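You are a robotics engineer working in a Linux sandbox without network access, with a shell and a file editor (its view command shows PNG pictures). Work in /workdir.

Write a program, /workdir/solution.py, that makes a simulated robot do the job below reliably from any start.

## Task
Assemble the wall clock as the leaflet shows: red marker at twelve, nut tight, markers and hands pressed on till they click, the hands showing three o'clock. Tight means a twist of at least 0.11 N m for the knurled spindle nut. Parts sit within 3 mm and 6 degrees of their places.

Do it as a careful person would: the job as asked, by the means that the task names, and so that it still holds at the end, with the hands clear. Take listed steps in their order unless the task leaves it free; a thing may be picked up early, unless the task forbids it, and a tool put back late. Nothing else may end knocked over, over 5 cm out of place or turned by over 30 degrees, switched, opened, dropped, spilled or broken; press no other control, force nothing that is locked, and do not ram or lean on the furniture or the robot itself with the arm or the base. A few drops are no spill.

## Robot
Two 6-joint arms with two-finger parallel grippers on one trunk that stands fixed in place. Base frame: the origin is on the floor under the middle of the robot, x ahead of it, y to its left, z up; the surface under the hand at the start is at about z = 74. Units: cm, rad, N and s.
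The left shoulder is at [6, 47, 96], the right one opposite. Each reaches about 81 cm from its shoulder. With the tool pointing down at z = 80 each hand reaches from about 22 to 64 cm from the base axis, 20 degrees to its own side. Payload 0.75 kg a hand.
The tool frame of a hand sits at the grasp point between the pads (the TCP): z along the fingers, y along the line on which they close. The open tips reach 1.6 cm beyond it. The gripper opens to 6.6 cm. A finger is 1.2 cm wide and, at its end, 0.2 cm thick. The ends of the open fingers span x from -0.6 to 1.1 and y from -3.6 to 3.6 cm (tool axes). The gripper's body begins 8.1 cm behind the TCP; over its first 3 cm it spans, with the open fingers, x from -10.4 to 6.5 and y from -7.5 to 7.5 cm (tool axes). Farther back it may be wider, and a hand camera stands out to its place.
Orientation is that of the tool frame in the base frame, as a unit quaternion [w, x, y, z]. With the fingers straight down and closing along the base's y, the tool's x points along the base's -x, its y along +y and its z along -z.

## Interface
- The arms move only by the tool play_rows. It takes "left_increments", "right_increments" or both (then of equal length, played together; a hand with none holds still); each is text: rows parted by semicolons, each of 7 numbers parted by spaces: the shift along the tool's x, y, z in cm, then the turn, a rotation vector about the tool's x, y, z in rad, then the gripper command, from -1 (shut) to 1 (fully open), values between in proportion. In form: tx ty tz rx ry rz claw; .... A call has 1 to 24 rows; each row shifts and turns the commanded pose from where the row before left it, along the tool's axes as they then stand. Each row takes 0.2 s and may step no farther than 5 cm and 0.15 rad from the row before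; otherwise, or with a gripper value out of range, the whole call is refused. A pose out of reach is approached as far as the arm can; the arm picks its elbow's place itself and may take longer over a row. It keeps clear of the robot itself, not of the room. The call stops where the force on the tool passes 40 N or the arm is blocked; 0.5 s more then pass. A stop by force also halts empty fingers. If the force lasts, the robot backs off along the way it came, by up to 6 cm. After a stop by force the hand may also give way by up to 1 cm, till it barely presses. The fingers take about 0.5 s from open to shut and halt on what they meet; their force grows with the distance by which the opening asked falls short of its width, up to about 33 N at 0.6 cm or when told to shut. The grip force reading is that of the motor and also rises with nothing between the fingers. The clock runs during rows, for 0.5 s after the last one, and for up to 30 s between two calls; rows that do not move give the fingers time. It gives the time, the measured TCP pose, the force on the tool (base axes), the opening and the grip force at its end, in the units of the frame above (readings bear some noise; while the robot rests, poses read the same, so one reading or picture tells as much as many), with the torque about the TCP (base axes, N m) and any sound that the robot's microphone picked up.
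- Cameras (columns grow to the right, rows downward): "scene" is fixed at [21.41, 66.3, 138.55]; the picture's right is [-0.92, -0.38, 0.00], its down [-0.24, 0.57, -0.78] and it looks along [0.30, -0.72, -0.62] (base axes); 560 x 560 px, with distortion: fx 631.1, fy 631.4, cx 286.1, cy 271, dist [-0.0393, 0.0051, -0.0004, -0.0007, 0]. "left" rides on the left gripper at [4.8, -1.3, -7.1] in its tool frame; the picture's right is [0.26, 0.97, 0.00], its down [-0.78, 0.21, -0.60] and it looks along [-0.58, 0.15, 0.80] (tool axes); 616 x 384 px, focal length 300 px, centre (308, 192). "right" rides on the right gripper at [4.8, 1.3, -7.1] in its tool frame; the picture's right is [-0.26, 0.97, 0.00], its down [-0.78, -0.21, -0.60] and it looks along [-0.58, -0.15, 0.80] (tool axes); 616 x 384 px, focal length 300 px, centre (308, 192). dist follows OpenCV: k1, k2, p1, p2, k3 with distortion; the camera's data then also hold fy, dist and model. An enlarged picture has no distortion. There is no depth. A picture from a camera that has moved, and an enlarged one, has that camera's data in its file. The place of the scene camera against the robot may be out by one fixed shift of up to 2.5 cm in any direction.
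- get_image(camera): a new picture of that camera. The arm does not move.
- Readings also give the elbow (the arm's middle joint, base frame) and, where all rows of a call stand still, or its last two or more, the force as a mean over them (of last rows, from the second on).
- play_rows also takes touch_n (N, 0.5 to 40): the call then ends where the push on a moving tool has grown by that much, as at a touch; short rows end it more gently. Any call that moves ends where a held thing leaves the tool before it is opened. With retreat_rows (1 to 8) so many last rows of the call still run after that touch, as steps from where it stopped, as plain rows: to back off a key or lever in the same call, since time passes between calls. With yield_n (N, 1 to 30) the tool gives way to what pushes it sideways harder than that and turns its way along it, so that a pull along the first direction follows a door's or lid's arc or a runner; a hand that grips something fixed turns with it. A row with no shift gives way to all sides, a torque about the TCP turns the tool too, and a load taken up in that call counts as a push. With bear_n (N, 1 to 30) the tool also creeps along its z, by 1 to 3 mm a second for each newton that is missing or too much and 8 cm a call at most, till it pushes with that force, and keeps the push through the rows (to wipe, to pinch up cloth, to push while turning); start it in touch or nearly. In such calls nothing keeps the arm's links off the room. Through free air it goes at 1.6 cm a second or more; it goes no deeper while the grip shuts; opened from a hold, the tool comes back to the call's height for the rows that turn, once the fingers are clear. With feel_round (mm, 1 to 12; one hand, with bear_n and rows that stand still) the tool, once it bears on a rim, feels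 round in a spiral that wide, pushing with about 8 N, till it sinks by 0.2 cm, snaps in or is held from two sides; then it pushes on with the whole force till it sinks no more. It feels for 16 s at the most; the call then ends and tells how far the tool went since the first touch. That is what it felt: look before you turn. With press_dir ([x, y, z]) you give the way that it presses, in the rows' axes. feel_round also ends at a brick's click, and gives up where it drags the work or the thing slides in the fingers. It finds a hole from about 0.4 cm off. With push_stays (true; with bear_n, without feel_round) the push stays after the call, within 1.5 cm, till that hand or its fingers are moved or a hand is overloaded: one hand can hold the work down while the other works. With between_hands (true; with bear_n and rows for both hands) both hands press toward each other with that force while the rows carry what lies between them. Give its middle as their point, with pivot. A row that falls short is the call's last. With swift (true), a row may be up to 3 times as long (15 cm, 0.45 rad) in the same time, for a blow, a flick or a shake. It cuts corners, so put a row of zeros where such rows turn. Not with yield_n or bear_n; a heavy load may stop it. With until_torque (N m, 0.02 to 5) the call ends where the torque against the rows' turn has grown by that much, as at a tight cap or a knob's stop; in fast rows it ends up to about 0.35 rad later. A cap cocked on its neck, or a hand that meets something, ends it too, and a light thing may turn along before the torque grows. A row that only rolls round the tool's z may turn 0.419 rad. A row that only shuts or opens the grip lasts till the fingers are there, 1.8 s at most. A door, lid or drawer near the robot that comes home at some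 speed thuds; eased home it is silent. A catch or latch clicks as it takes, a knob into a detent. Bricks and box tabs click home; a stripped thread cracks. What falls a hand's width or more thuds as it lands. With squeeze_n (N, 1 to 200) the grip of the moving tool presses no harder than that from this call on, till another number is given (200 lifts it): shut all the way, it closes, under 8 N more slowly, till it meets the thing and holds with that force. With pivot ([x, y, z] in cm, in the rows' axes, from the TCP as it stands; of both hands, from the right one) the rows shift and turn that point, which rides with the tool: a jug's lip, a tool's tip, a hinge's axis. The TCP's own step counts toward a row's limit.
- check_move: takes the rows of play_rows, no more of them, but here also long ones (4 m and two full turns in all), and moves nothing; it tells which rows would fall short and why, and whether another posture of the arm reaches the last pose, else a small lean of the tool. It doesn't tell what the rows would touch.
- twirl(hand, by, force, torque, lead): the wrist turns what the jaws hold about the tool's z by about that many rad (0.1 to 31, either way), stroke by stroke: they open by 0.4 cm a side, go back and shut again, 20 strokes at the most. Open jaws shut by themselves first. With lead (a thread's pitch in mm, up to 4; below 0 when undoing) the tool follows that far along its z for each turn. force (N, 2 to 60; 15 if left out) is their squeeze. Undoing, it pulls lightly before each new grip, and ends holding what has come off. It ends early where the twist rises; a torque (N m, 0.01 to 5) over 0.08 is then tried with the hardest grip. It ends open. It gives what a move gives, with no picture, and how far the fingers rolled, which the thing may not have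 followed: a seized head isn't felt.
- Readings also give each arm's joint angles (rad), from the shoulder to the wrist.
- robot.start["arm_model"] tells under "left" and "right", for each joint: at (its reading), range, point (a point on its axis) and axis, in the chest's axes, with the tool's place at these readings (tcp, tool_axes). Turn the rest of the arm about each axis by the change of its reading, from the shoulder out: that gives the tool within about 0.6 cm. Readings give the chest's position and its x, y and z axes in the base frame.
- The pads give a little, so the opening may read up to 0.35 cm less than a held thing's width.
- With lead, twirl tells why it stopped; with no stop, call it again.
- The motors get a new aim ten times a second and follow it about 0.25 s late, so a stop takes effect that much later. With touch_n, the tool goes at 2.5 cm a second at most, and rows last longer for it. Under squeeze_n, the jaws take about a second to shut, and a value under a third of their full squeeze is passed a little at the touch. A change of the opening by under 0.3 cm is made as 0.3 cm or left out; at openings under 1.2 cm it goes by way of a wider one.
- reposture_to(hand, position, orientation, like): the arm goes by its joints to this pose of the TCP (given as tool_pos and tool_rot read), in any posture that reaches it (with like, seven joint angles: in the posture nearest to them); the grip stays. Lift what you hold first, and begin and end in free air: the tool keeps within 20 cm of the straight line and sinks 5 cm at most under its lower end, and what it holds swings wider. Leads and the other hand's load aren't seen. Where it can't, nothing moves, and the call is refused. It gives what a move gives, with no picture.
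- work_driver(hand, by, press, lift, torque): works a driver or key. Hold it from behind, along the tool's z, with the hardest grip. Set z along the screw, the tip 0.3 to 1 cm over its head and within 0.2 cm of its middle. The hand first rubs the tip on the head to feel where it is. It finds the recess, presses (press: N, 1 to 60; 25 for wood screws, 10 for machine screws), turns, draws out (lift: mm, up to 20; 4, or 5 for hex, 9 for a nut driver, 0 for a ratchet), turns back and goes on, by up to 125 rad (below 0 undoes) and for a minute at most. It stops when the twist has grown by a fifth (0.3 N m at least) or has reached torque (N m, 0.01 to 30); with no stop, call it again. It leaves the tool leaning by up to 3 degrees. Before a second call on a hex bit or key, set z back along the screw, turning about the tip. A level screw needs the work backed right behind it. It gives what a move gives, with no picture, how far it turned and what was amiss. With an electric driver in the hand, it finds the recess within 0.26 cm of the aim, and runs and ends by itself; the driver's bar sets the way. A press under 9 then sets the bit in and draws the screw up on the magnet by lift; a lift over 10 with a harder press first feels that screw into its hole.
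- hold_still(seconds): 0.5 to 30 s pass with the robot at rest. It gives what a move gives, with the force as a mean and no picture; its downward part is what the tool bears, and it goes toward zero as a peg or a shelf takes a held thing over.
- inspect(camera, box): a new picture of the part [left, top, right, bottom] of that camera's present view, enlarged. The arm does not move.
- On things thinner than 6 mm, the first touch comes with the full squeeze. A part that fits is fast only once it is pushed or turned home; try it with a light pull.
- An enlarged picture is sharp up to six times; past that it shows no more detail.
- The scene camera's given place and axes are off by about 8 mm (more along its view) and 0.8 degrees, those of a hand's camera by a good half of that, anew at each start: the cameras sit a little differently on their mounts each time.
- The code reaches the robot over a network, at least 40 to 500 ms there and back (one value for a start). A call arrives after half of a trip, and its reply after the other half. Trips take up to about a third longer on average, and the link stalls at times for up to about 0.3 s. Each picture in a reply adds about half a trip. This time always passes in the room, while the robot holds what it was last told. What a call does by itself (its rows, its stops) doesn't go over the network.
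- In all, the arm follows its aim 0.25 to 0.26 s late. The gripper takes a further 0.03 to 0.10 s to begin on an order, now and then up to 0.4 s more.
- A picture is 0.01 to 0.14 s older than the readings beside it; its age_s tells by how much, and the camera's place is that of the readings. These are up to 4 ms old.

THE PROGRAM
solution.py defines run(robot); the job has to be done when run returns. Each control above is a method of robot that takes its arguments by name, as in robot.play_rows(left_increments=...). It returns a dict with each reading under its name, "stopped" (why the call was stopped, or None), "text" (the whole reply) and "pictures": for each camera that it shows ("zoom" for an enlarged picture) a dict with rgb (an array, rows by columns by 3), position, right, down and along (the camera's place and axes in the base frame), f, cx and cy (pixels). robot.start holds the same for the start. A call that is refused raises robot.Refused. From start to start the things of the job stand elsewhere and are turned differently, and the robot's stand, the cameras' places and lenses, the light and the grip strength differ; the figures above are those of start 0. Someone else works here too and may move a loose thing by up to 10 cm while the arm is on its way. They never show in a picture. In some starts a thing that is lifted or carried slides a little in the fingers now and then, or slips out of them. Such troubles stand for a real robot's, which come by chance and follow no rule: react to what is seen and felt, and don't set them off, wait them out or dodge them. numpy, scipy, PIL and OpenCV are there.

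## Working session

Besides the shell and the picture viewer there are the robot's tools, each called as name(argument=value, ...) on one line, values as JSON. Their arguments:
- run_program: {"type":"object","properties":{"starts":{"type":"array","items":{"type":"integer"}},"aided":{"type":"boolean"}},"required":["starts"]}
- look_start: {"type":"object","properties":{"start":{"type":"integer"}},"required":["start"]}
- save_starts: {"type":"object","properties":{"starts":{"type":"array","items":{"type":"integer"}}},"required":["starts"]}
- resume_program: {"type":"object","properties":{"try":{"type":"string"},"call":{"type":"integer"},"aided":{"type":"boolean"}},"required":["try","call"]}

Start 0 reads:
time: 0.0
left_tool_pos: [27.96, 7.84, 105.07]
left_tool_rot: [-0.004, 0.0, 1.0, 0.006]
left_force: [0.1, -0.5, 1.2]
left_wrist_torque: [0.03, 0.02, -0.02]
left_gripper_width: 6.6
left_grip_force: 0.1
left_joint angles: [1.059, 0.326, 0.0, 1.159, 0.0, 1.669, 1.058]
left_elbow: [13.51, 33.7, 122.48]
right_tool_pos: [37.0, -19.51, 100.57]
right_tool_rot: [-0.004, -0.001, 1.0, -0.004]
right_force: [-0.2, -0.4, 0.1]
right_wrist_torque: [0.04, -0.02, -0.02]
right_gripper_width: 6.6
right_grip_force: 0.0
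right_joint angles: [0.726, 0.204, 0.0, 1.489, 0.0, 1.461, 0.724]
right_elbow: [14.92, -39.09, 124.2]
chest position: [-0.02, -0.01, 96.0]
chest axes: [[1.0, 0.0, 0.0], [0.0, 1.0, 0.0], [0.0, 0.0, 1.0]]
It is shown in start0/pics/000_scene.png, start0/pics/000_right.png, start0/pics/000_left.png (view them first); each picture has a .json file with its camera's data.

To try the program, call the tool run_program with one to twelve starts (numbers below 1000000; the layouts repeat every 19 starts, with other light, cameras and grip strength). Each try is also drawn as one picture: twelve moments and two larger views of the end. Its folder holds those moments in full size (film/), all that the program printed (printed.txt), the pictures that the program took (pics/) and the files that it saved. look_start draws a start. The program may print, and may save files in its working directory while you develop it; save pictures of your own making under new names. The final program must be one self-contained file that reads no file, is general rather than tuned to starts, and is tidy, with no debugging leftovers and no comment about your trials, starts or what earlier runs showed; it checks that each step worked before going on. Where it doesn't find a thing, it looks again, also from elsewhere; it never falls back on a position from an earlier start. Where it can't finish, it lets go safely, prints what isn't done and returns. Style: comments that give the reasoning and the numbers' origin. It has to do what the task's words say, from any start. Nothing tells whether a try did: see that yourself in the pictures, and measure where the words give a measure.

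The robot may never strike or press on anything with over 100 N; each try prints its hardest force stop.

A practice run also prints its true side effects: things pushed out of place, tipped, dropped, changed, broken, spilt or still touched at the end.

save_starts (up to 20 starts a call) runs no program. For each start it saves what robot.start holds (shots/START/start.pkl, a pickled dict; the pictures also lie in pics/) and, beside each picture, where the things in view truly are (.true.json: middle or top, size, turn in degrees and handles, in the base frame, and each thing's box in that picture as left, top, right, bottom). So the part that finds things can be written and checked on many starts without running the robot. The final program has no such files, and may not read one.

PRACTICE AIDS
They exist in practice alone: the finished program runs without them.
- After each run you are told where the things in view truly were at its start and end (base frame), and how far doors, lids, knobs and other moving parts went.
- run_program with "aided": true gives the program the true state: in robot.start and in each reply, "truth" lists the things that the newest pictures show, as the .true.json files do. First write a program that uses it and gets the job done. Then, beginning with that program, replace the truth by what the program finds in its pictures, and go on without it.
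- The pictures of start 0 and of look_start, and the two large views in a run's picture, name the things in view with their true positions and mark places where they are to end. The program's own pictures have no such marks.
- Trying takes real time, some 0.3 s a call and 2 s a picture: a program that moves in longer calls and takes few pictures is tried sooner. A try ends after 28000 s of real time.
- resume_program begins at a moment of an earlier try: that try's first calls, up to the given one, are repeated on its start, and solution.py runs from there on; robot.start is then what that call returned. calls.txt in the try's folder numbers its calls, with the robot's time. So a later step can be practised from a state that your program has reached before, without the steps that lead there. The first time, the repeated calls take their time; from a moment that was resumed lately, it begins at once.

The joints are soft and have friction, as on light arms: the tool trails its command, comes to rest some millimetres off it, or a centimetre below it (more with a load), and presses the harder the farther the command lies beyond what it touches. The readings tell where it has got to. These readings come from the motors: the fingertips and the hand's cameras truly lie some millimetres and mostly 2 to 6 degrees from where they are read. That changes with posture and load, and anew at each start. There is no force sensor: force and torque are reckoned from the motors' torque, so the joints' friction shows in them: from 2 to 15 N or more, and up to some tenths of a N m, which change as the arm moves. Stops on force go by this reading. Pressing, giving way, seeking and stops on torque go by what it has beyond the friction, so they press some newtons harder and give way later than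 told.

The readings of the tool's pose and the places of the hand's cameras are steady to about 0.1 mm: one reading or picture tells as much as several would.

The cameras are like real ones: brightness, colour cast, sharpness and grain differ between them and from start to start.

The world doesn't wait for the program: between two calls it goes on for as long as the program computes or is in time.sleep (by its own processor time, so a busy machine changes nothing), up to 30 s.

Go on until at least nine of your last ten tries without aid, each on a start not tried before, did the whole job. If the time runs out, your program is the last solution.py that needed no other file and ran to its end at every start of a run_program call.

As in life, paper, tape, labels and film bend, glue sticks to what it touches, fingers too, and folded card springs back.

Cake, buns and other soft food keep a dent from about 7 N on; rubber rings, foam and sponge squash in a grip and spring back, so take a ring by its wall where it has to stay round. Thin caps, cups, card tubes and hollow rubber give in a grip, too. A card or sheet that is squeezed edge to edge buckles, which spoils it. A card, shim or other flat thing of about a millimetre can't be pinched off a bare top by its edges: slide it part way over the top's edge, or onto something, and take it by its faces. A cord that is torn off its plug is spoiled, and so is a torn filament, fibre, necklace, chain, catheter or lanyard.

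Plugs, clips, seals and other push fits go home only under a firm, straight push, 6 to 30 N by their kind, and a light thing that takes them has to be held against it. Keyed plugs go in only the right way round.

```bash
cd /workdir; ls -laR . | head -50; for f in start0/pics/*.json; do echo $f; cat $f; echo; done; nproc; free -g; python3 -c "import cv2, scipy, numpy; print(cv2.__version__, scipy.__version__, numpy.__version__)"
```

```text
.:
total 16
drwxr-xr-x  4 agent agent 4096 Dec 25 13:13 .
drwxr-xr-x 22 root  root  4096 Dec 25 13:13 ..
drwxr-xr-x  2 agent agent 4096 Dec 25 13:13 pics
drwxr-xr-x  3 agent agent 4096 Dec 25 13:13 start0

./pics:
total 8
drwxr-xr-x 2 agent agent 4096 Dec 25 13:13 .
drwxr-xr-x 4 agent agent 4096 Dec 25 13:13 ..

./start0:
total 12
drwxr-xr-x 3 agent agent 4096 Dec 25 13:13 .
drwxr-xr-x 4 agent agent 4096 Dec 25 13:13 ..
drwxr-xr-x 2 agent agent 4096 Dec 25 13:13 pics

./start0/pics:
total 1084
drwxr-xr-x 2 agent agent   4096 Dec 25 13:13 .
drwxr-xr-x 3 agent agent   4096 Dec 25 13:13 ..
-rw-r--r-- 1 agent agent    191 Jan  1  1970 000_left.json
-rw-r--r-- 1 agent agent 345592 Jan  1  1970 000_left.png
-rw-r--r-- 1 agent agent    198 Jan  1  1970 000_right.json
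-rw-r--r-- 1 agent agent 312788 Jan  1  1970 000_right.png
-rw-r--r-- 1 agent agent    276 Jan  1  1970 000_scene.json
-rw-r--r-- 1 agent agent 425869 Jan  1  1970 000_scene.png
start0/pics/000_left.json
{"position": [23.27, 6.5, 112.17], "right": [-0.2569, 0.9664, 0.0118], "down": [0.7794, 0.2, 0.5937], "along": [0.5713, 0.1616, -0.8047], "f": 300.0, "cx": 308.0, "cy": 192.0, "age_s": 0.044}
start0/pics/000_right.json
{"position": [32.25, -18.13, 107.58], "right": [0.253, 0.9674, -0.0102], "down": [0.7814, -0.1982, 0.5917], "along": [0.5704, -0.1577, -0.8061], "f": 300.0, "cx": 308.0, "cy": 192.0, "age_s": 0.016}
start0/pics/000_scene.json
{"position": [21.41, 66.3, 138.55], "right": [-0.9233, -0.3841, 0.0], "down": [-0.2387, 0.5738, -0.7835], "along": [0.3009, -0.7234, -0.6214], "f": 631.1, "cx": 286.1, "cy": 271.0, "fy": 631.4, "dist": [-0.0393, 0.0051, -0.0004, -0.0007, 0], "model": "radial", "age_s": 0.124}
2
               total        used        free      shared  buff/cache   available
Mem:               3           0           3           0           0           3
Swap:              0           0           0
4.12.0 1.16.1 2.3.5
```

View /workdir/start0/pics/000_scene.png

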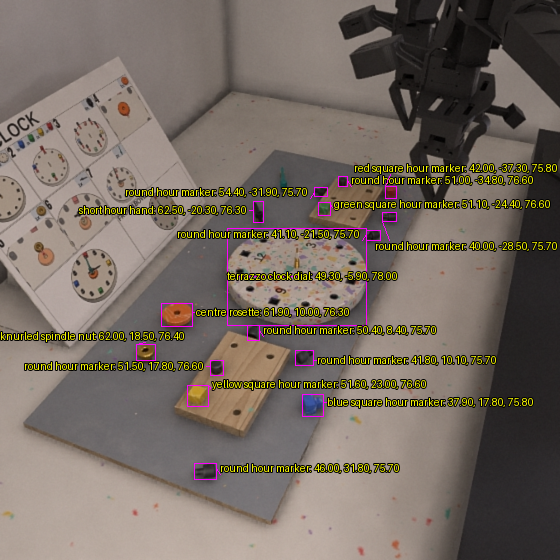

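View /workdir/start0/pics/000_right.png

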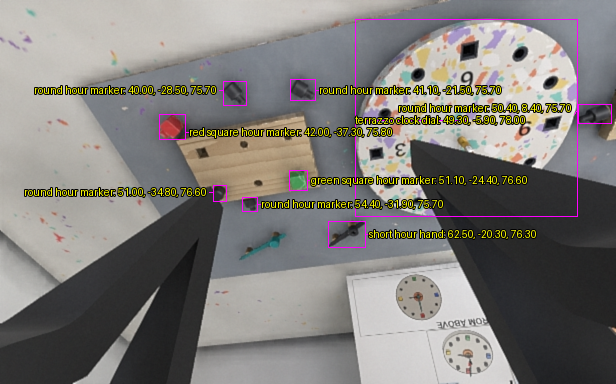

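View /workdir/start0/pics/000_left.png

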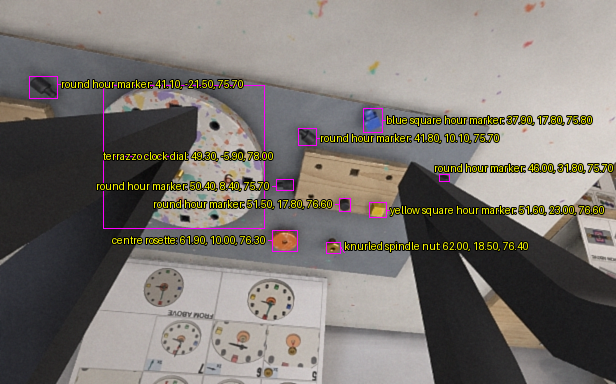

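save_starts(starts=[0,1,2,3,4,5,6,7,8,9,10,11,12,13,14,15,16,17,18])

```text
shots/0: start.pkl, pics/000_scene.true.json, pics/000_right.true.json, pics/000_left.true.json
shots/1: start.pkl, pics/000_scene.true.json, pics/000_right.true.json, pics/000_left.true.json
shots/2: start.pkl, pics/000_scene.true.json, pics/000_right.true.json, pics/000_left.true.json
shots/3: start.pkl, pics/000_scene.true.json, pics/000_right.true.json, pics/000_left.true.json
shots/4: start.pkl, pics/000_scene.true.json, pics/000_right.true.json, pics/000_left.true.json
shots/5: start.pkl, pics/000_scene.true.json, pics/000_right.true.json, pics/000_left.true.json
shots/6: start.pkl, pics/000_scene.true.json, pics/000_right.true.json, pics/000_left.true.json
shots/7: start.pkl, pics/000_scene.true.json, pics/000_right.true.json, pics/000_left.true.json
shots/8: start.pkl, pics/000_scene.true.json, pics/000_right.true.json, pics/000_left.true.json
shots/9: start.pkl, pics/000_scene.true.json, pics/000_right.true.json, pics/000_left.true.json
shots/10: start.pkl, pics/000_scene.true.json, pics/000_right.true.json, pics/000_left.true.json
shots/11: start.pkl, pics/000_scene.true.json, pics/000_right.true.json, pics/000_left.true.json
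shots/12: start.pkl, pics/000_scene.true.json, pics/000_right.true.json, pics/000_left.true.json
shots/13: start.pkl, pics/000_scene.true.json, pics/000_right.true.json, pics/000_left.true.json
shots/14: start.pkl, pics/000_scene.true.json, pics/000_right.true.json, pics/000_left.true.json
shots/15: start.pkl, pics/000_scene.true.json, pics/000_right.true.json, pics/000_left.true.json
shots/16: start.pkl, pics/000_scene.true.json, pics/000_right.true.json, pics/000_left.true.json
shots/17: start.pkl, pics/000_scene.true.json, pics/000_right.true.json, pics/000_left.true.json
shots/18: start.pkl, pics/000_scene.true.json, pics/000_right.true.json, pics/000_left.true.json
```

```bash
cd /workdir; ls shots/0 shots/0/pics; cat shots/0/pics/000_scene.true.json; echo; python3 -c "
import pickle
s=pickle.load(open('shots/0/start.pkl','rb'))
for k,v in s.items():
    if k=='pictures':
        for c,p in v.items(): print(c,{a:(b if a!='rgb' else b.shape) for a,b in p.items()})
    else: print(k,repr(v))
"; pip list 2>/dev/null
```

```text
shots/0:
pics
start.pkl

shots/0/pics:
000_left.json
000_left.png
000_left.true.json
000_right.json
000_right.png
000_right.true.json
000_scene.json
000_scene.png
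000_scene.true.json
{"time_s": 0.0, "things": [{"name": "terrazzo clock dial", "centre": [49.3, -5.9, 78.0], "size": [22.0, 22.0, 6.3], "yaw": -91.0, "tilt": 0, "foot_top_z": [74.9, 81.2], "box": [227, 228, 366, 325]}, {"name": "centre rosette", "centre": [61.9, 10.0, 76.3], "size": [4.4, 4.4, 0.8], "yaw": -91.0, "tilt": 0, "foot_top_z": [75.9, 76.7], "box": [161, 303, 192, 326]}, {"name": "round hour marker", "centre": [41.8, 10.1, 75.7], "size": [1.6, 1.6, 2.4], "yaw": -31.0, "tilt": 90, "foot_top_z": [74.7, 76.6], "box": [295, 350, 313, 365]}, {"name": "round hour marker", "centre": [46.0, 31.8, 75.7], "size": [1.6, 1.6, 2.4], "yaw": 119.0, "tilt": 90, "foot_top_z": [74.7, 76.6], "box": [194, 463, 216, 479]}, {"name": "yellow square hour marker", "centre": [51.6, 23.0, 76.6], "size": [1.8, 1.8, 2.4], "yaw": -91.0, "tilt": 0, "foot_top_z": [75.4, 77.8], "box": [187, 385, 208, 406]}, {"name": "round hour marker", "centre": [50.4, 8.4, 75.7], "size": [1.6, 1.6, 2.4], "yaw": 13.0, "tilt": 90, "foot_top_z": [74.7, 76.6], "box": [247, 325, 259, 340]}, {"name": "round hour marker", "centre": [51.5, 17.8, 76.6], "size": [1.6, 1.6, 2.4], "yaw": -91.0, "tilt": 0, "foot_top_z": [75.4, 77.8], "box": [210, 360, 223, 375]}, {"name": "green square hour marker", "centre": [51.1, -24.4, 76.6], "size": [1.8, 1.8, 2.4], "yaw": -91.0, "tilt": 0, "foot_top_z": [75.4, 77.8], "box": [318, 202, 330, 215]}, {"name": "round hour marker", "centre": [41.1, -21.5, 75.7], "size": [1.6, 1.6, 2.4], "yaw": -43.0, "tilt": 90, "foot_top_z": [74.7, 76.6], "box": [366, 230, 380, 240]}, {"name": "round hour marker", "centre": [40.0, -28.5, 75.7], "size": [1.6, 1.6, 2.4], "yaw": -66.0, "tilt": 90, "foot_top_z": [74.7, 76.6], "box": [382, 212, 396, 221]}, {"name": "blue square hour marker", "centre": [37.9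, 17.8, 75.8], "size": [1.8, 1.8, 2.4], "yaw": -143.0, "tilt": 90, "foot_top_z": [74.9, 76.7], "box": [302, 394, 323, 416]}, {"name": "round hour marker", "centre": [54.4, -31.9, 75.7], "size": [1.6, 1.6, 2.4], "yaw": -90.0, "tilt": 90, "foot_top_z": [74.8, 76.6], "box": [314, 187, 327, 196]}, {"name": "round hour marker", "centre": [51.0, -34.8, 76.6], "size": [1.6, 1.6, 2.4], "yaw": -91.0, "tilt": 0, "foot_top_z": [75.4, 77.8], "box": [338, 176, 347, 186]}, {"name": "red square hour marker", "centre": [42.0, -37.3, 75.8], "size": [1.8, 1.8, 2.4], "yaw": -66.0, "tilt": 90, "foot_top_z": [74.9, 76.7], "box": [385, 186, 396, 198]}, {"name": "knurled spindle nut", "centre": [62.0, 18.5, 76.4], "size": [2.4, 2.4, 1.0], "yaw": -91.0, "tilt": 0, "foot_top_z": [75.9, 76.8], "box": [136, 344, 155, 360]}, {"name": "short hour hand", "centre": [62.5, -20.3, 76.3], "size": [7.0, 1.4, 0.9], "yaw": -56.0, "tilt": 0, "foot_top_z": [75.9, 76.8], "box": [253, 201, 263, 222]}]}
stopped None
text 'time: 0.0\nleft_tool_pos: [27.96, 7.84, 105.07]\nleft_tool_rot: [-0.004, 0.0, 1.0, 0.006]\nleft_force: [0.1, -0.5, 1.2]\nleft_wrist_torque: [0.03, 0.02, -0.02]\nleft_gripper_width: 6.6\nleft_grip_force: 0.1\nleft_joint angles: [1.059, 0.326, 0.0, 1.159, 0.0, 1.669, 1.058]\nleft_elbow: [13.51, 33.7, 122.48]\nright_tool_pos: [37.0, -19.51, 100.57]\nright_tool_rot: [-0.004, -0.001, 1.0, -0.004]\nright_force: [-0.2, -0.4, 0.1]\nright_wrist_torque: [0.04, -0.02, -0.02]\nright_gripper_width: 6.6\nright_grip_force: 0.0\nright_joint angles: [0.726, 0.204, 0.0, 1.489, 0.0, 1.461, 0.724]\nright_elbow: [14.92, -39.09, 124.2]\nchest position: [-0.02, -0.01, 96.0]\nchest axes: [[1.0, 0.0, 0.0], [0.0, 1.0, 0.0], [0.0, 0.0, 1.0]]'
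time 0.0
left_tool_pos [27.96, 7.84, 105.07]
left_tool_rot [-0.004, 0.0, 1.0, 0.006]
left_force [0.1, -0.5, 1.2]
left_wrist_torque [0.03, 0.02, -0.02]
left_gripper_width 6.6
left_grip_force 0.1
left_joint angles [1.059, 0.326, 0.0, 1.159, 0.0, 1.669, 1.058]
left_elbow [13.51, 33.7, 122.48]
right_tool_pos [37.0, -19.51, 100.57]
right_tool_rot [-0.004, -0.001, 1.0, -0.004]
right_force [-0.2, -0.4, 0.1]
right_wrist_torque [0.04, -0.02, -0.02]
right_gripper_width 6.6
right_grip_force 0.0
right_joint angles [0.726, 0.204, 0.0, 1.489, 0.0, 1.461, 0.724]
right_elbow [14.92, -39.09, 124.2]
chest position [-0.02, -0.01, 96.0]
chest axes [[1.0, 0.0, 0.0], [0.0, 1.0, 0.0], [0.0, 0.0, 1.0]]
scene {'position': array([ 21.41,  66.3 , 138.55]), 'right': array([-0.9233, -0.3841,  0.    ]), 'down': array([-0.2387,  0.5738, -0.7835]), 'along': array([ 0.3009, -0.7234, -0.6214]), 'f': 631.1, 'cx': 286.1, 'cy': 271.0, 'fy': 631.4, 'dist': array([-0.0393,  0.0051, -0.0004, -0.0007,  0.    ]), 'model': 'radial', 'age_s': 0.124, 'rgb': (560, 560, 3)}
right {'position': array([ 32.25, -18.13, 107.58]), 'right': array([ 0.253 ,  0.9674, -0.0102]), 'down': array([ 0.7814, -0.1982,  0.5917]), 'along': array([ 0.5704, -0.1577, -0.8061]), 'f': 300.0, 'cx': 308.0, 'cy': 192.0, 'age_s': 0.016, 'rgb': (384, 616, 3)}
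left {'position': array([ 23.27,   6.5 , 112.17]), 'right': array([-0.2569,  0.9664,  0.0118]), 'down': array([0.7794, 0.2   , 0.5937]), 'along': array([ 0.5713,  0.1616, -0.8047]), 'f': 300.0, 'cx': 308.0, 'cy': 192.0, 'age_s': 0.044, 'rgb': (384, 616, 3)}
arm_model {'left': {'at': [1.05976, 0.3269, 0.0, 1.15907, 0.0007, 1.66923, 1.05837], 'range': [[-3.05433, 3.05433], [-1.81514, 1.22173], [0.0, 0.0], [0.03491, 3.10669], [-3.05433, 3.05433], [-1.8326, 2.19911], [-3.05433, 3.05433]], 'point': [[6.0, 47.0, -4.81], [6.0, 47.0, 0.0], [6.0, 47.0, 0.0], [13.47, 33.68, 26.5], [23.21, 16.3, 28.19], [28.09, 7.6, 29.04], [28.01, 7.72, 18.57]], 'axis': [[0.0, 0.0, -1.0], [0.8723, 0.489, 0.0], [0.0, 0.0, 0.0], [0.8723, 0.489, 0.0], [-0.4873, 0.8691, -0.0848], [0.8723, 0.489, -0.0008], [0.0073, -0.0115, 0.9999]], 'slides': [False, False, False, False, False, False, False], 'tcp': [27.95, 7.83, 9.07], 'tool_axes': [[-1.0, 0.0007, 0.0065], [0.0008, 0.9999, 0.0115], [-0.0065, 0.0115, -0.9999]]}, 'right': {'at': [0.72571, 0.20368, 0.0, 1.48824, 0.00035, 1.46154, 0.72361], 'range': [[-3.05433, 3.05433], [-1.81514, 1.22173], [0.0, 0.0], [0.03491, 3.10669], [-3.05433, 3.05433], [-1.8326, 2.19911], [-3.05433, 3.05433]], 'point': [[6.0, -47.0, -4.8], [6.0, -47.0, 0.0], [6.0, -47.0, 0.0], [14.9, -39.1, 28.18], [29.75, -25.93, 25.76], [37.18, -19.34, 24.55], [37.08, -19.42, 14.08]], 'axis': [[0.0, 0.0, 1.0], [-0.6637, 0.748, 0.0], [0.0, 0.0, 0.0], [-0.6637, 0.748, 0.0], [0.7425, 0.6588, -0.1208], [-0.6637, 0.748, 0.0004], [-0.0091, -0.0075, -0.9999]], 'slides': [False, False, False, False, False, False, False], 'tcp': [37.0, -19.49, 4.58], 'tool_axes': [[-1.0, -0.0012, 0.0083], [-0.0013, 1.0, -0.0075], [-0.0083, -0.0075, -0.9999]]}}
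```

```bash
cd /workdir; python3 -c "
import cv2, numpy as np
for name,rng in (('a',range(0,9)),('b',range(9,18))):
    ims=[cv2.imread(f'shots/{i}/pics/000_scene.png') for i in rng]
    for im,i in zip(ims,rng): cv2.putText(im,str(i),(10,30),0,1,(0,0,255),2)
    cv2.imwrite(f'pics/ov_{name}.png',np.vstack([np.hstack(ims[r*3:r*3+3]) for r in range(3)]))
"
python3 - <<'E'
import json,glob
for i in range(19):
    th={}
    for c in ('scene','left','right'):
        for t in json.load(open(f'/workdir/shots/{i}/pics/000_{c}.true.json'))['things']:
            th[(t['name'],tuple(t['centre']))]=t
    print('---',i,len(th))
    for k,t in sorted(th.items()):
        if i<4 or 'round' not in t['name']: print('  ',t['name'],t['centre'],t['size'],t['yaw'],t['tilt'],t['foot_top_z'], {a:b for a,b in t.items() if a not in ('name','centre','size','yaw','tilt','foot_top_z','box')} or '')
E
```

```text
--- 0 16
   blue square hour marker [37.9, 17.8, 75.8] [1.8, 1.8, 2.4] -143.0 90 [74.9, 76.7] 
   centre rosette [61.9, 10.0, 76.3] [4.4, 4.4, 0.8] -91.0 0 [75.9, 76.7] 
   green square hour marker [51.1, -24.4, 76.6] [1.8, 1.8, 2.4] -91.0 0 [75.4, 77.8] 
   knurled spindle nut [62.0, 18.5, 76.4] [2.4, 2.4, 1.0] -91.0 0 [75.9, 76.8] 
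   red square hour marker [42.0, -37.3, 75.8] [1.8, 1.8, 2.4] -66.0 90 [74.9, 76.7] 
   round hour marker [40.0, -28.5, 75.7] [1.6, 1.6, 2.4] -66.0 90 [74.7, 76.6] 
   round hour marker [41.1, -21.5, 75.7] [1.6, 1.6, 2.4] -43.0 90 [74.7, 76.6] 
   round hour marker [41.8, 10.1, 75.7] [1.6, 1.6, 2.4] -31.0 90 [74.7, 76.6] 
   round hour marker [46.0, 31.8, 75.7] [1.6, 1.6, 2.4] 119.0 90 [74.7, 76.6] 
   round hour marker [50.4, 8.4, 75.7] [1.6, 1.6, 2.4] 13.0 90 [74.7, 76.6] 
   round hour marker [51.0, -34.8, 76.6] [1.6, 1.6, 2.4] -91.0 0 [75.4, 77.8] 
   round hour marker [51.5, 17.8, 76.6] [1.6, 1.6, 2.4] -91.0 0 [75.4, 77.8] 
   round hour marker [54.4, -31.9, 75.7] [1.6, 1.6, 2.4] -90.0 90 [74.8, 76.6] 
   short hour hand [62.5, -20.3, 76.3] [7.0, 1.4, 0.9] -56.0 0 [75.9, 76.8] 
   terrazzo clock dial [49.3, -5.9, 78.0] [22.0, 22.0, 6.3] -91.0 0 [74.9, 81.2] 
   yellow square hour marker [51.6, 23.0, 76.6] [1.8, 1.8, 2.4] -91.0 0 [75.4, 77.8] 
--- 1 16
   blue square hour marker [39.3, 12.0, 75.8] [1.8, 1.8, 2.4] -57.0 90 [74.9, 76.7] 
   centre rosette [62.3, 7.8, 76.3] [4.4, 4.4, 0.8] -91.0 0 [75.9, 76.7] 
   green square hour marker [51.3, -26.6, 76.6] [1.8, 1.8, 2.4] -91.0 0 [75.4, 77.8] 
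   knurled spindle nut [62.4, 16.3, 76.4] [2.4, 2.4, 1.0] -91.0 0 [75.9, 76.8] 
   red square hour marker [40.0, -35.7, 75.8] [1.8, 1.8, 2.4] -51.0 90 [74.9, 76.7] 
   round hour marker [40.9, 23.3, 75.7] [1.6, 1.6, 2.4] 53.0 90 [74.9, 76.5] 
   round hour marker [41.6, -25.2, 75.7] [1.6, 1.6, 2.4] -55.0 90 [74.6, 76.8] 
   round hour marker [45.8, -31.7, 76.6] [1.6, 1.6, 2.4] -91.0 0 [75.4, 77.8] 
   round hour marker [46.3, 10.5, 76.6] [1.6, 1.6, 2.4] -91.0 0 [75.4, 77.8] 
   round hour marker [51.2, -37.0, 76.6] [1.6, 1.6, 2.4] -91.0 0 [75.4, 77.8] 
   round hour marker [51.8, 10.4, 76.6] [1.6, 1.6, 2.4] -91.0 0 [75.4, 77.8] 
   round hour marker [51.9, 15.6, 76.6] [1.6, 1.6, 2.4] -91.0 0 [75.4, 77.8] 
   round hour marker [56.9, -32.7, 75.7] [1.6, 1.6, 2.4] 80.0 90 [74.7, 76.6] 
   short hour hand [62.8, -22.5, 76.3] [7.0, 1.4, 0.9] -56.0 0 [75.9, 76.8] 
   terrazzo clock dial [37.9, -7.9, 77.9] [22.0, 22.0, 6.3] 67.0 3 [74.1, 81.8] 
   yellow square hour marker [50.3, 25.6, 75.8] [1.8, 1.8, 2.4] -42.0 90 [74.9, 76.7] 
--- 2 16
   blue square hour marker [40.1, 17.2, 75.8] [1.8, 1.8, 2.4] -20.0 90 [74.9, 76.7] 
   centre rosette [61.0, 10.9, 76.3] [4.4, 4.4, 0.8] -88.0 0 [75.9, 76.7] 
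   green square hour marker [51.6, -20.7, 75.8] [1.8, 1.8, 2.4] -172.0 90 [74.9, 76.7] 
   knurled spindle nut [60.8, 19.4, 76.4] [2.4, 2.4, 1.0] -88.0 0 [75.9, 76.8] 
   red square hour marker [46.2, -34.4, 76.6] [1.8, 1.8, 2.4] -88.0 0 [75.4, 77.8] 
   round hour marker [38.8, 8.3, 75.7] [1.6, 1.6, 2.4] 24.0 90 [74.7, 76.6] 
   round hour marker [40.5, 29.2, 75.7] [1.6, 1.6, 2.4] -36.0 90 [74.7, 76.6] 
   round hour marker [41.0, -28.4, 75.7] [1.6, 1.6, 2.4] 92.0 90 [74.8, 76.6] 
   round hour marker [45.2, -20.9, 75.7] [1.6, 1.6, 2.4] 92.0 90 [74.7, 76.6] 
   round hour marker [50.4, 13.1, 76.6] [1.6, 1.6, 2.4] -88.0 0 [75.4, 77.8] 
   round hour marker [51.7, -34.3, 76.6] [1.6, 1.6, 2.4] -88.0 0 [75.4, 77.8] 
   round hour marker [54.0, 18.7, 75.7] [1.6, 1.6, 2.4] 85.0 90 [74.7, 76.6] 
   round hour marker [58.5, -31.0, 75.7] [1.6, 1.6, 2.4] 33.0 90 [74.7, 76.6] 
   short hour hand [62.7, -19.3, 76.3] [7.0, 1.4, 0.9] -53.0 0 [75.9, 76.8] 
   terrazzo clock dial [48.9, -5.5, 78.0] [22.0, 22.0, 6.3] -88.0 0 [74.9, 81.2] 
   yellow square hour marker [51.6, 26.9, 75.8] [1.8, 1.8, 2.4] 10.0 90 [74.9, 76.7] 
--- 3 16
   blue square hour marker [41.6, 17.4, 75.8] [1.8, 1.8, 2.4] 86.0 90 [74.9, 76.7] 
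   centre rosette [66.5, 8.6, 76.3] [4.4, 4.4, 0.8] -90.0 0 [75.9, 76.7] 
   green square hour marker [56.0, -25.9, 76.6] [1.8, 1.8, 2.4] -90.0 0 [75.4, 77.8] 
   knurled spindle nut [66.5, 17.1, 76.4] [2.4, 2.4, 1.0] -90.0 0 [75.9, 76.8] 
   red square hour marker [50.5, -36.3, 76.6] [1.8, 1.8, 2.4] -90.0 0 [75.4, 77.8] 
   round hour marker [37.4, -34.7, 74.8] [1.6, 1.6, 2.4] 28.0 90 [73.7, 75.9] 
   round hour marker [42.8, -28.6, 75.7] [1.6, 1.6, 2.4] 104.0 90 [74.7, 76.7] 
   round hour marker [43.7, 23.9, 75.7] [1.6, 1.6, 2.4] 71.0 90 [74.7, 76.6] 
   round hour marker [44.7, 9.1, 75.7] [1.6, 1.6, 2.4] 24.0 90 [74.7, 76.6] 
   round hour marker [56.0, -36.3, 76.6] [1.6, 1.6, 2.4] -90.0 0 [75.4, 77.8] 
   round hour marker [56.0, -31.1, 76.6] [1.6, 1.6, 2.4] -90.0 0 [75.4, 77.8] 
   round hour marker [56.0, 11.1, 76.6] [1.6, 1.6, 2.4] -90.0 0 [75.4, 77.8] 
   round hour marker [56.0, 16.3, 76.6] [1.6, 1.6, 2.4] -90.0 0 [75.4, 77.8] 
   short hour hand [67.4, -21.6, 76.3] [7.0, 1.4, 0.9] -55.0 0 [75.9, 76.8] 
   terrazzo clock dial [50.5, -12.4, 78.0] [22.0, 22.0, 6.3] -90.0 0 [74.9, 81.2] 
   yellow square hour marker [55.1, 25.2, 75.8] [1.8, 1.8, 2.4] -115.0 90 [74.9, 76.7] 
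--- 4 16
   blue square hour marker [40.9, 24.0, 75.8] [1.8, 1.8, 2.4] 46.0 90 [74.9, 76.7] 
   centre rosette [62.0, 17.6, 76.3] [4.4, 4.4, 0.8] -89.0 0 [75.9, 76.7] 
   green square hour marker [51.9, -17.0, 76.6] [1.8, 1.8, 2.4] -89.0 0 [75.4, 77.8] 
   knurled spindle nut [61.9, 26.1, 76.4] [2.4, 2.4, 1.0] -89.0 0 [75.9, 76.8] 
   red square hour marker [42.8, -24.2, 75.8] [1.8, 1.8, 2.4] -171.0 90 [74.9, 76.7] 
   short hour hand [63.2, -12.7, 76.3] [7.0, 1.4, 0.9] -54.0 0 [75.9, 76.8] 
   terrazzo clock dial [39.9, 1.3, 77.9] [22.0, 22.0, 6.3] 100.0 2 [74.5, 81.4] 
   yellow square hour marker [55.1, 33.4, 75.8] [1.8, 1.8, 2.4] 62.0 90 [74.9, 76.7] 
--- 5 16
   blue square hour marker [46.4, 15.3, 76.6] [1.8, 1.8, 2.4] -90.0 0 [75.4, 77.8] 
   centre rosette [62.4, 7.6, 76.3] [4.4, 4.4, 0.8] -90.0 0 [75.9, 76.7] 
   green square hour marker [51.9, -26.9, 76.6] [1.8, 1.8, 2.4] -90.0 0 [75.4, 77.8] 
   knurled spindle nut [62.4, 16.1, 76.4] [2.4, 2.4, 1.0] -90.0 0 [75.9, 76.8] 
   red square hour marker [39.0, -35.3, 75.8] [1.8, 1.8, 2.4] 13.0 90 [74.9, 76.7] 
   short hour hand [63.3, -22.6, 76.3] [7.0, 1.4, 0.9] -55.0 0 [75.9, 76.8] 
   terrazzo clock dial [49.9, -8.4, 78.0] [22.0, 22.0, 6.3] -90.0 0 [74.9, 81.2] 
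   yellow square hour marker [55.1, 29.5, 75.8] [1.8, 1.8, 2.4] 28.0 90 [74.9, 76.7] 
--- 6 16
   blue square hour marker [38.6, 20.6, 75.8] [1.8, 1.8, 2.4] 150.0 90 [74.9, 76.7] 
   centre rosette [61.6, 13.9, 76.3] [4.4, 4.4, 0.8] -90.0 0 [75.9, 76.7] 
   green square hour marker [51.2, -17.2, 75.8] [1.8, 1.8, 2.4] 176.0 90 [74.9, 76.7] 
   knurled spindle nut [61.6, 22.4, 76.4] [2.4, 2.4, 1.0] -90.0 0 [75.9, 76.8] 
   red square hour marker [45.7, -31.1, 76.6] [1.8, 1.8, 2.4] -90.0 0 [75.4, 77.8] 
   short hour hand [62.6, -16.4, 76.3] [7.0, 1.4, 0.9] -55.0 0 [75.9, 76.8] 
   terrazzo clock dial [44.9, 1.4, 78.0] [22.0, 22.0, 6.3] 2.0 0 [74.9, 81.2] 
   yellow square hour marker [53.1, 30.2, 75.8] [1.8, 1.8, 2.4] 153.0 90 [74.9, 76.7] 
--- 7 16
   blue square hour marker [43.7, 18.1, 75.8] [1.8, 1.8, 2.4] 86.0 90 [74.9, 76.7] 
   centre rosette [66.8, 8.6, 76.3] [4.4, 4.4, 0.8] -89.0 0 [75.9, 76.7] 
   green square hour marker [56.8, -26.0, 76.6] [1.8, 1.8, 2.4] -89.0 0 [75.4, 77.8] 
   knurled spindle nut [66.7, 17.1, 76.4] [2.4, 2.4, 1.0] -89.0 0 [75.9, 76.8] 
   red square hour marker [51.4, -36.5, 76.6] [1.8, 1.8, 2.4] -89.0 0 [75.4, 77.8] 
   short hour hand [68.1, -21.7, 76.3] [7.0, 1.4, 0.9] -54.0 0 [75.9, 76.8] 
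   terrazzo clock dial [48.1, -11.5, 78.0] [22.0, 22.0, 6.3] 83.0 0 [74.9, 81.2] 
   yellow square hour marker [56.4, 28.0, 75.8] [1.8, 1.8, 2.4] 8.0 90 [74.9, 76.7] 
--- 8 16
   blue square hour marker [42.5, 18.4, 75.8] [1.8, 1.8, 2.4] 141.0 90 [74.9, 76.7] 
   centre rosette [62.3, 6.8, 76.3] [4.4, 4.4, 0.8] -91.0 0 [75.9, 76.7] 
   green square hour marker [51.2, -27.5, 76.6] [1.8, 1.8, 2.4] -91.0 0 [75.4, 77.8] 
   knurled spindle nut [62.4, 15.3, 76.4] [2.4, 2.4, 1.0] -91.0 0 [75.9, 76.8] 
   red square hour marker [40.7, -38.0, 75.8] [1.8, 1.8, 2.4] -151.0 90 [74.9, 76.7] 
   short hour hand [62.6, -23.4, 76.3] [7.0, 1.4, 0.9] -56.0 0 [75.9, 76.8] 
   terrazzo clock dial [36.5, -9.0, 77.9] [22.0, 22.0, 6.3] -11.0 3 [74.1, 81.6] 
   yellow square hour marker [54.5, 26.8, 75.8] [1.8, 1.8, 2.4] 173.0 90 [74.9, 76.7] 
--- 9 16
   blue square hour marker [47.7, 18.9, 75.8] [1.8, 1.8, 2.4] 95.0 90 [74.9, 76.7] 
   centre rosette [67.3, 6.8, 76.3] [4.4, 4.4, 0.8] -91.0 0 [75.9, 76.7] 
   green square hour marker [56.5, -27.6, 76.6] [1.8, 1.8, 2.4] -91.0 0 [75.4, 77.8] 
   knurled spindle nut [67.4, 15.3, 76.4] [2.4, 2.4, 1.0] -91.0 0 [75.9, 76.8] 
   red square hour marker [43.3, -36.2, 75.8] [1.8, 1.8, 2.4] 40.0 90 [74.9, 76.7] 
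   short hour hand [67.9, -23.4, 76.3] [7.0, 1.4, 0.9] -56.0 0 [75.9, 76.8] 
   terrazzo clock dial [43.3, -6.3, 77.9] [22.0, 22.0, 6.3] 6.0 2 [74.4, 81.4] 
   yellow square hour marker [62.3, 24.1, 75.8] [1.8, 1.8, 2.4] 62.0 90 [74.9, 76.7] 
--- 10 16
   blue square hour marker [37.0, 21.5, 75.8] [1.8, 1.8, 2.4] -166.0 90 [74.9, 76.7] 
   centre rosette [60.8, 12.0, 76.3] [4.4, 4.4, 0.8] -90.0 0 [75.9, 76.7] 
   green square hour marker [50.0, -22.4, 76.6] [1.8, 1.8, 2.4] -90.0 0 [75.4, 77.8] 
   knurled spindle nut [60.8, 20.5, 76.4] [2.4, 2.4, 1.0] -90.0 0 [75.9, 76.8] 
   red square hour marker [40.7, -34.3, 75.8] [1.8, 1.8, 2.4] 175.0 90 [74.9, 76.7] 
   short hour hand [61.4, -18.3, 76.3] [7.0, 1.4, 0.9] -55.0 0 [75.9, 76.8] 
   terrazzo clock dial [39.1, -4.3, 78.0] [22.0, 22.0, 6.3] -14.0 0 [74.9, 81.2] 
   yellow square hour marker [53.5, 28.9, 75.8] [1.8, 1.8, 2.4] 87.0 90 [74.9, 76.7] 
--- 11 16
   blue square hour marker [38.4, 19.1, 75.8] [1.8, 1.8, 2.4] 26.0 90 [74.9, 76.7] 
   centre rosette [62.4, 7.6, 76.3] [4.4, 4.4, 0.8] -90.0 0 [75.9, 76.7] 
   green square hour marker [51.9, -26.9, 76.6] [1.8, 1.8, 2.4] -90.0 0 [75.4, 77.8] 
   knurled spindle nut [62.4, 16.1, 76.4] [2.4, 2.4, 1.0] -90.0 0 [75.9, 76.8] 
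   red square hour marker [46.4, -37.3, 76.6] [1.8, 1.8, 2.4] -90.0 0 [75.4, 77.8] 
   short hour hand [63.3, -22.6, 76.3] [7.0, 1.4, 0.9] -55.0 0 [75.9, 76.8] 
   terrazzo clock dial [49.9, -8.4, 78.0] [22.0, 22.0, 6.3] -90.0 0 [74.9, 81.2] 
   yellow square hour marker [57.6, 20.5, 75.8] [1.8, 1.8, 2.4] -179.0 90 [74.9, 76.7] 
--- 12 16
   blue square hour marker [39.8, 19.2, 75.8] [1.8, 1.8, 2.4] -71.0 90 [74.9, 76.7] 
   centre rosette [61.3, 7.6, 76.3] [4.4, 4.4, 0.8] -89.0 0 [75.9, 76.7] 
   green square hour marker [51.4, -27.1, 76.6] [1.8, 1.8, 2.4] -89.0 0 [75.4, 77.8] 
   knurled spindle nut [61.2, 16.1, 76.4] [2.4, 2.4, 1.0] -89.0 0 [75.9, 76.8] 
   red square hour marker [40.1, -34.1, 75.8] [1.8, 1.8, 2.4] -178.0 90 [74.9, 76.7] 
   short hour hand [62.7, -22.6, 76.3] [7.0, 1.4, 0.9] -54.0 0 [75.9, 76.8] 
   terrazzo clock dial [49.1, -8.6, 78.0] [22.0, 22.0, 6.3] -89.0 0 [74.9, 81.2] 
   yellow square hour marker [54.4, 23.6, 75.8] [1.8, 1.8, 2.4] -128.0 90 [74.9, 76.7] 
--- 13 16
   blue square hour marker [36.3, 24.1, 75.8] [1.8, 1.8, 2.4] 140.0 90 [74.9, 76.7] 
   centre rosette [61.0, 14.3, 76.3] [4.4, 4.4, 0.8] -91.0 0 [75.9, 76.7] 
   green square hour marker [50.2, -20.1, 76.6] [1.8, 1.8, 2.4] -91.0 0 [75.4, 77.8] 
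   knurled spindle nut [61.1, 22.8, 76.4] [2.4, 2.4, 1.0] -91.0 0 [75.9, 76.8] 
   red square hour marker [37.9, -29.1, 75.8] [1.8, 1.8, 2.4] -25.0 90 [74.9, 76.7] 
   short hour hand [61.6, -16.0, 76.3] [7.0, 1.4, 0.9] -56.0 0 [75.9, 76.8] 
   terrazzo clock dial [41.0, -1.8, 78.0] [22.0, 22.0, 6.3] -66.0 0 [74.9, 81.2] 
   yellow square hour marker [50.7, 31.2, 75.8] [1.8, 1.8, 2.4] -29.0 90 [74.9, 76.7] 
--- 14 16
   blue square hour marker [40.8, 20.3, 75.8] [1.8, 1.8, 2.4] -86.0 90 [74.9, 76.7] 
   centre rosette [61.3, 9.1, 76.3] [4.4, 4.4, 0.8] -89.0 0 [75.9, 76.7] 
   green square hour marker [51.3, -25.6, 76.6] [1.8, 1.8, 2.4] -89.0 0 [75.4, 77.8] 
   knurled spindle nut [61.1, 17.6, 76.4] [2.4, 2.4, 1.0] -89.0 0 [75.9, 76.8] 
   red square hour marker [46.0, -36.1, 76.6] [1.8, 1.8, 2.4] -89.0 0 [75.4, 77.8] 
   short hour hand [62.6, -21.2, 76.3] [7.0, 1.4, 0.9] -54.0 0 [75.9, 76.8] 
   terrazzo clock dial [41.1, -8.2, 78.0] [22.0, 22.0, 6.3] -163.0 0 [74.9, 81.2] 
   yellow square hour marker [58.4, 25.5, 75.8] [1.8, 1.8, 2.4] 168.0 90 [74.9, 76.7] 
--- 15 16
   blue square hour marker [41.3, 21.4, 75.8] [1.8, 1.8, 2.4] 59.0 90 [74.9, 76.7] 
   centre rosette [66.8, 13.0, 76.3] [4.4, 4.4, 0.8] -89.0 0 [75.9, 76.7] 
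   green square hour marker [56.6, -21.6, 76.6] [1.8, 1.8, 2.4] -89.0 0 [75.4, 77.8] 
   knurled spindle nut [66.7, 21.5, 76.4] [2.4, 2.4, 1.0] -89.0 0 [75.9, 76.8] 
   red square hour marker [47.9, -28.5, 75.8] [1.8, 1.8, 2.4] -103.0 90 [74.9, 76.7] 
   short hour hand [67.9, -17.2, 76.3] [7.0, 1.4, 0.9] -54.0 0 [75.9, 76.8] 
   terrazzo clock dial [47.1, -2.5, 78.0] [22.0, 22.0, 6.3] 169.0 0 [74.9, 81.2] 
   yellow square hour marker [59.3, 24.4, 75.8] [1.8, 1.8, 2.4] -124.0 90 [74.9, 76.7] 
--- 16 16
   blue square hour marker [39.9, 19.4, 75.8] [1.8, 1.8, 2.4] -47.0 90 [74.9, 76.7] 
   centre rosette [61.5, 15.1, 76.3] [4.4, 4.4, 0.8] -90.0 0 [75.9, 76.7] 
   green square hour marker [50.7, -19.4, 76.6] [1.8, 1.8, 2.4] -90.0 0 [75.4, 77.8] 
   knurled spindle nut [61.5, 23.6, 76.4] [2.4, 2.4, 1.0] -90.0 0 [75.9, 76.8] 
   red square hour marker [39.6, -29.1, 75.8] [1.8, 1.8, 2.4] -101.0 90 [74.9, 76.7] 
   short hour hand [62.1, -15.2, 76.3] [7.0, 1.4, 0.9] -55.0 0 [75.9, 76.8] 
   terrazzo clock dial [39.4, -0.5, 77.9] [22.0, 22.0, 6.3] 8.0 1 [74.5, 81.4] 
   yellow square hour marker [54.1, 28.6, 75.8] [1.8, 1.8, 2.4] 112.0 90 [74.9, 76.7] 
--- 17 16
   blue square hour marker [43.1, 17.2, 75.8] [1.8, 1.8, 2.4] 76.0 90 [74.9, 76.7] 
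   centre rosette [62.4, 7.6, 76.3] [4.4, 4.4, 0.8] -90.0 0 [75.9, 76.7] 
   green square hour marker [51.9, -26.9, 76.6] [1.8, 1.8, 2.4] -90.0 0 [75.4, 77.8] 
   knurled spindle nut [62.4, 16.1, 76.4] [2.4, 2.4, 1.0] -90.0 0 [75.9, 76.8] 
   red square hour marker [43.1, -35.2, 75.8] [1.8, 1.8, 2.4] 86.0 90 [74.9, 76.7] 
   short hour hand [63.3, -22.6, 76.3] [7.0, 1.4, 0.9] -55.0 0 [75.9, 76.8] 
   terrazzo clock dial [36.7, -12.1, 77.8] [22.0, 22.0, 6.3] 100.0 5 [73.7, 82.0] 
   yellow square hour marker [55.9, 18.8, 75.8] [1.8, 1.8, 2.4] 16.0 90 [74.9, 76.7] 
--- 18 16
   blue square hour marker [41.7, 14.8, 75.8] [1.8, 1.8, 2.4] -70.0 90 [74.9, 76.7] 
   centre rosette [61.3, 8.7, 76.3] [4.4, 4.4, 0.8] -89.0 0 [75.9, 76.7] 
   green square hour marker [51.4, -26.0, 76.6] [1.8, 1.8, 2.4] -89.0 0 [75.4, 77.8] 
   knurled spindle nut [61.1, 17.2, 76.4] [2.4, 2.4, 1.0] -89.0 0 [75.9, 76.8] 
   red square hour marker [41.0, -36.9, 75.8] [1.8, 1.8, 2.4] -39.0 90 [74.9, 76.7] 
   short hour hand [62.7, -21.5, 76.3] [7.0, 1.4, 0.9] -54.0 0 [75.9, 76.8] 
   terrazzo clock dial [49.1, -7.5, 78.0] [22.0, 22.0, 6.3] -89.0 0 [74.9, 81.2] 
   yellow square hour marker [53.0, 29.7, 75.8] [1.8, 1.8, 2.4] 89.0 90 [74.9, 76.7] 
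```

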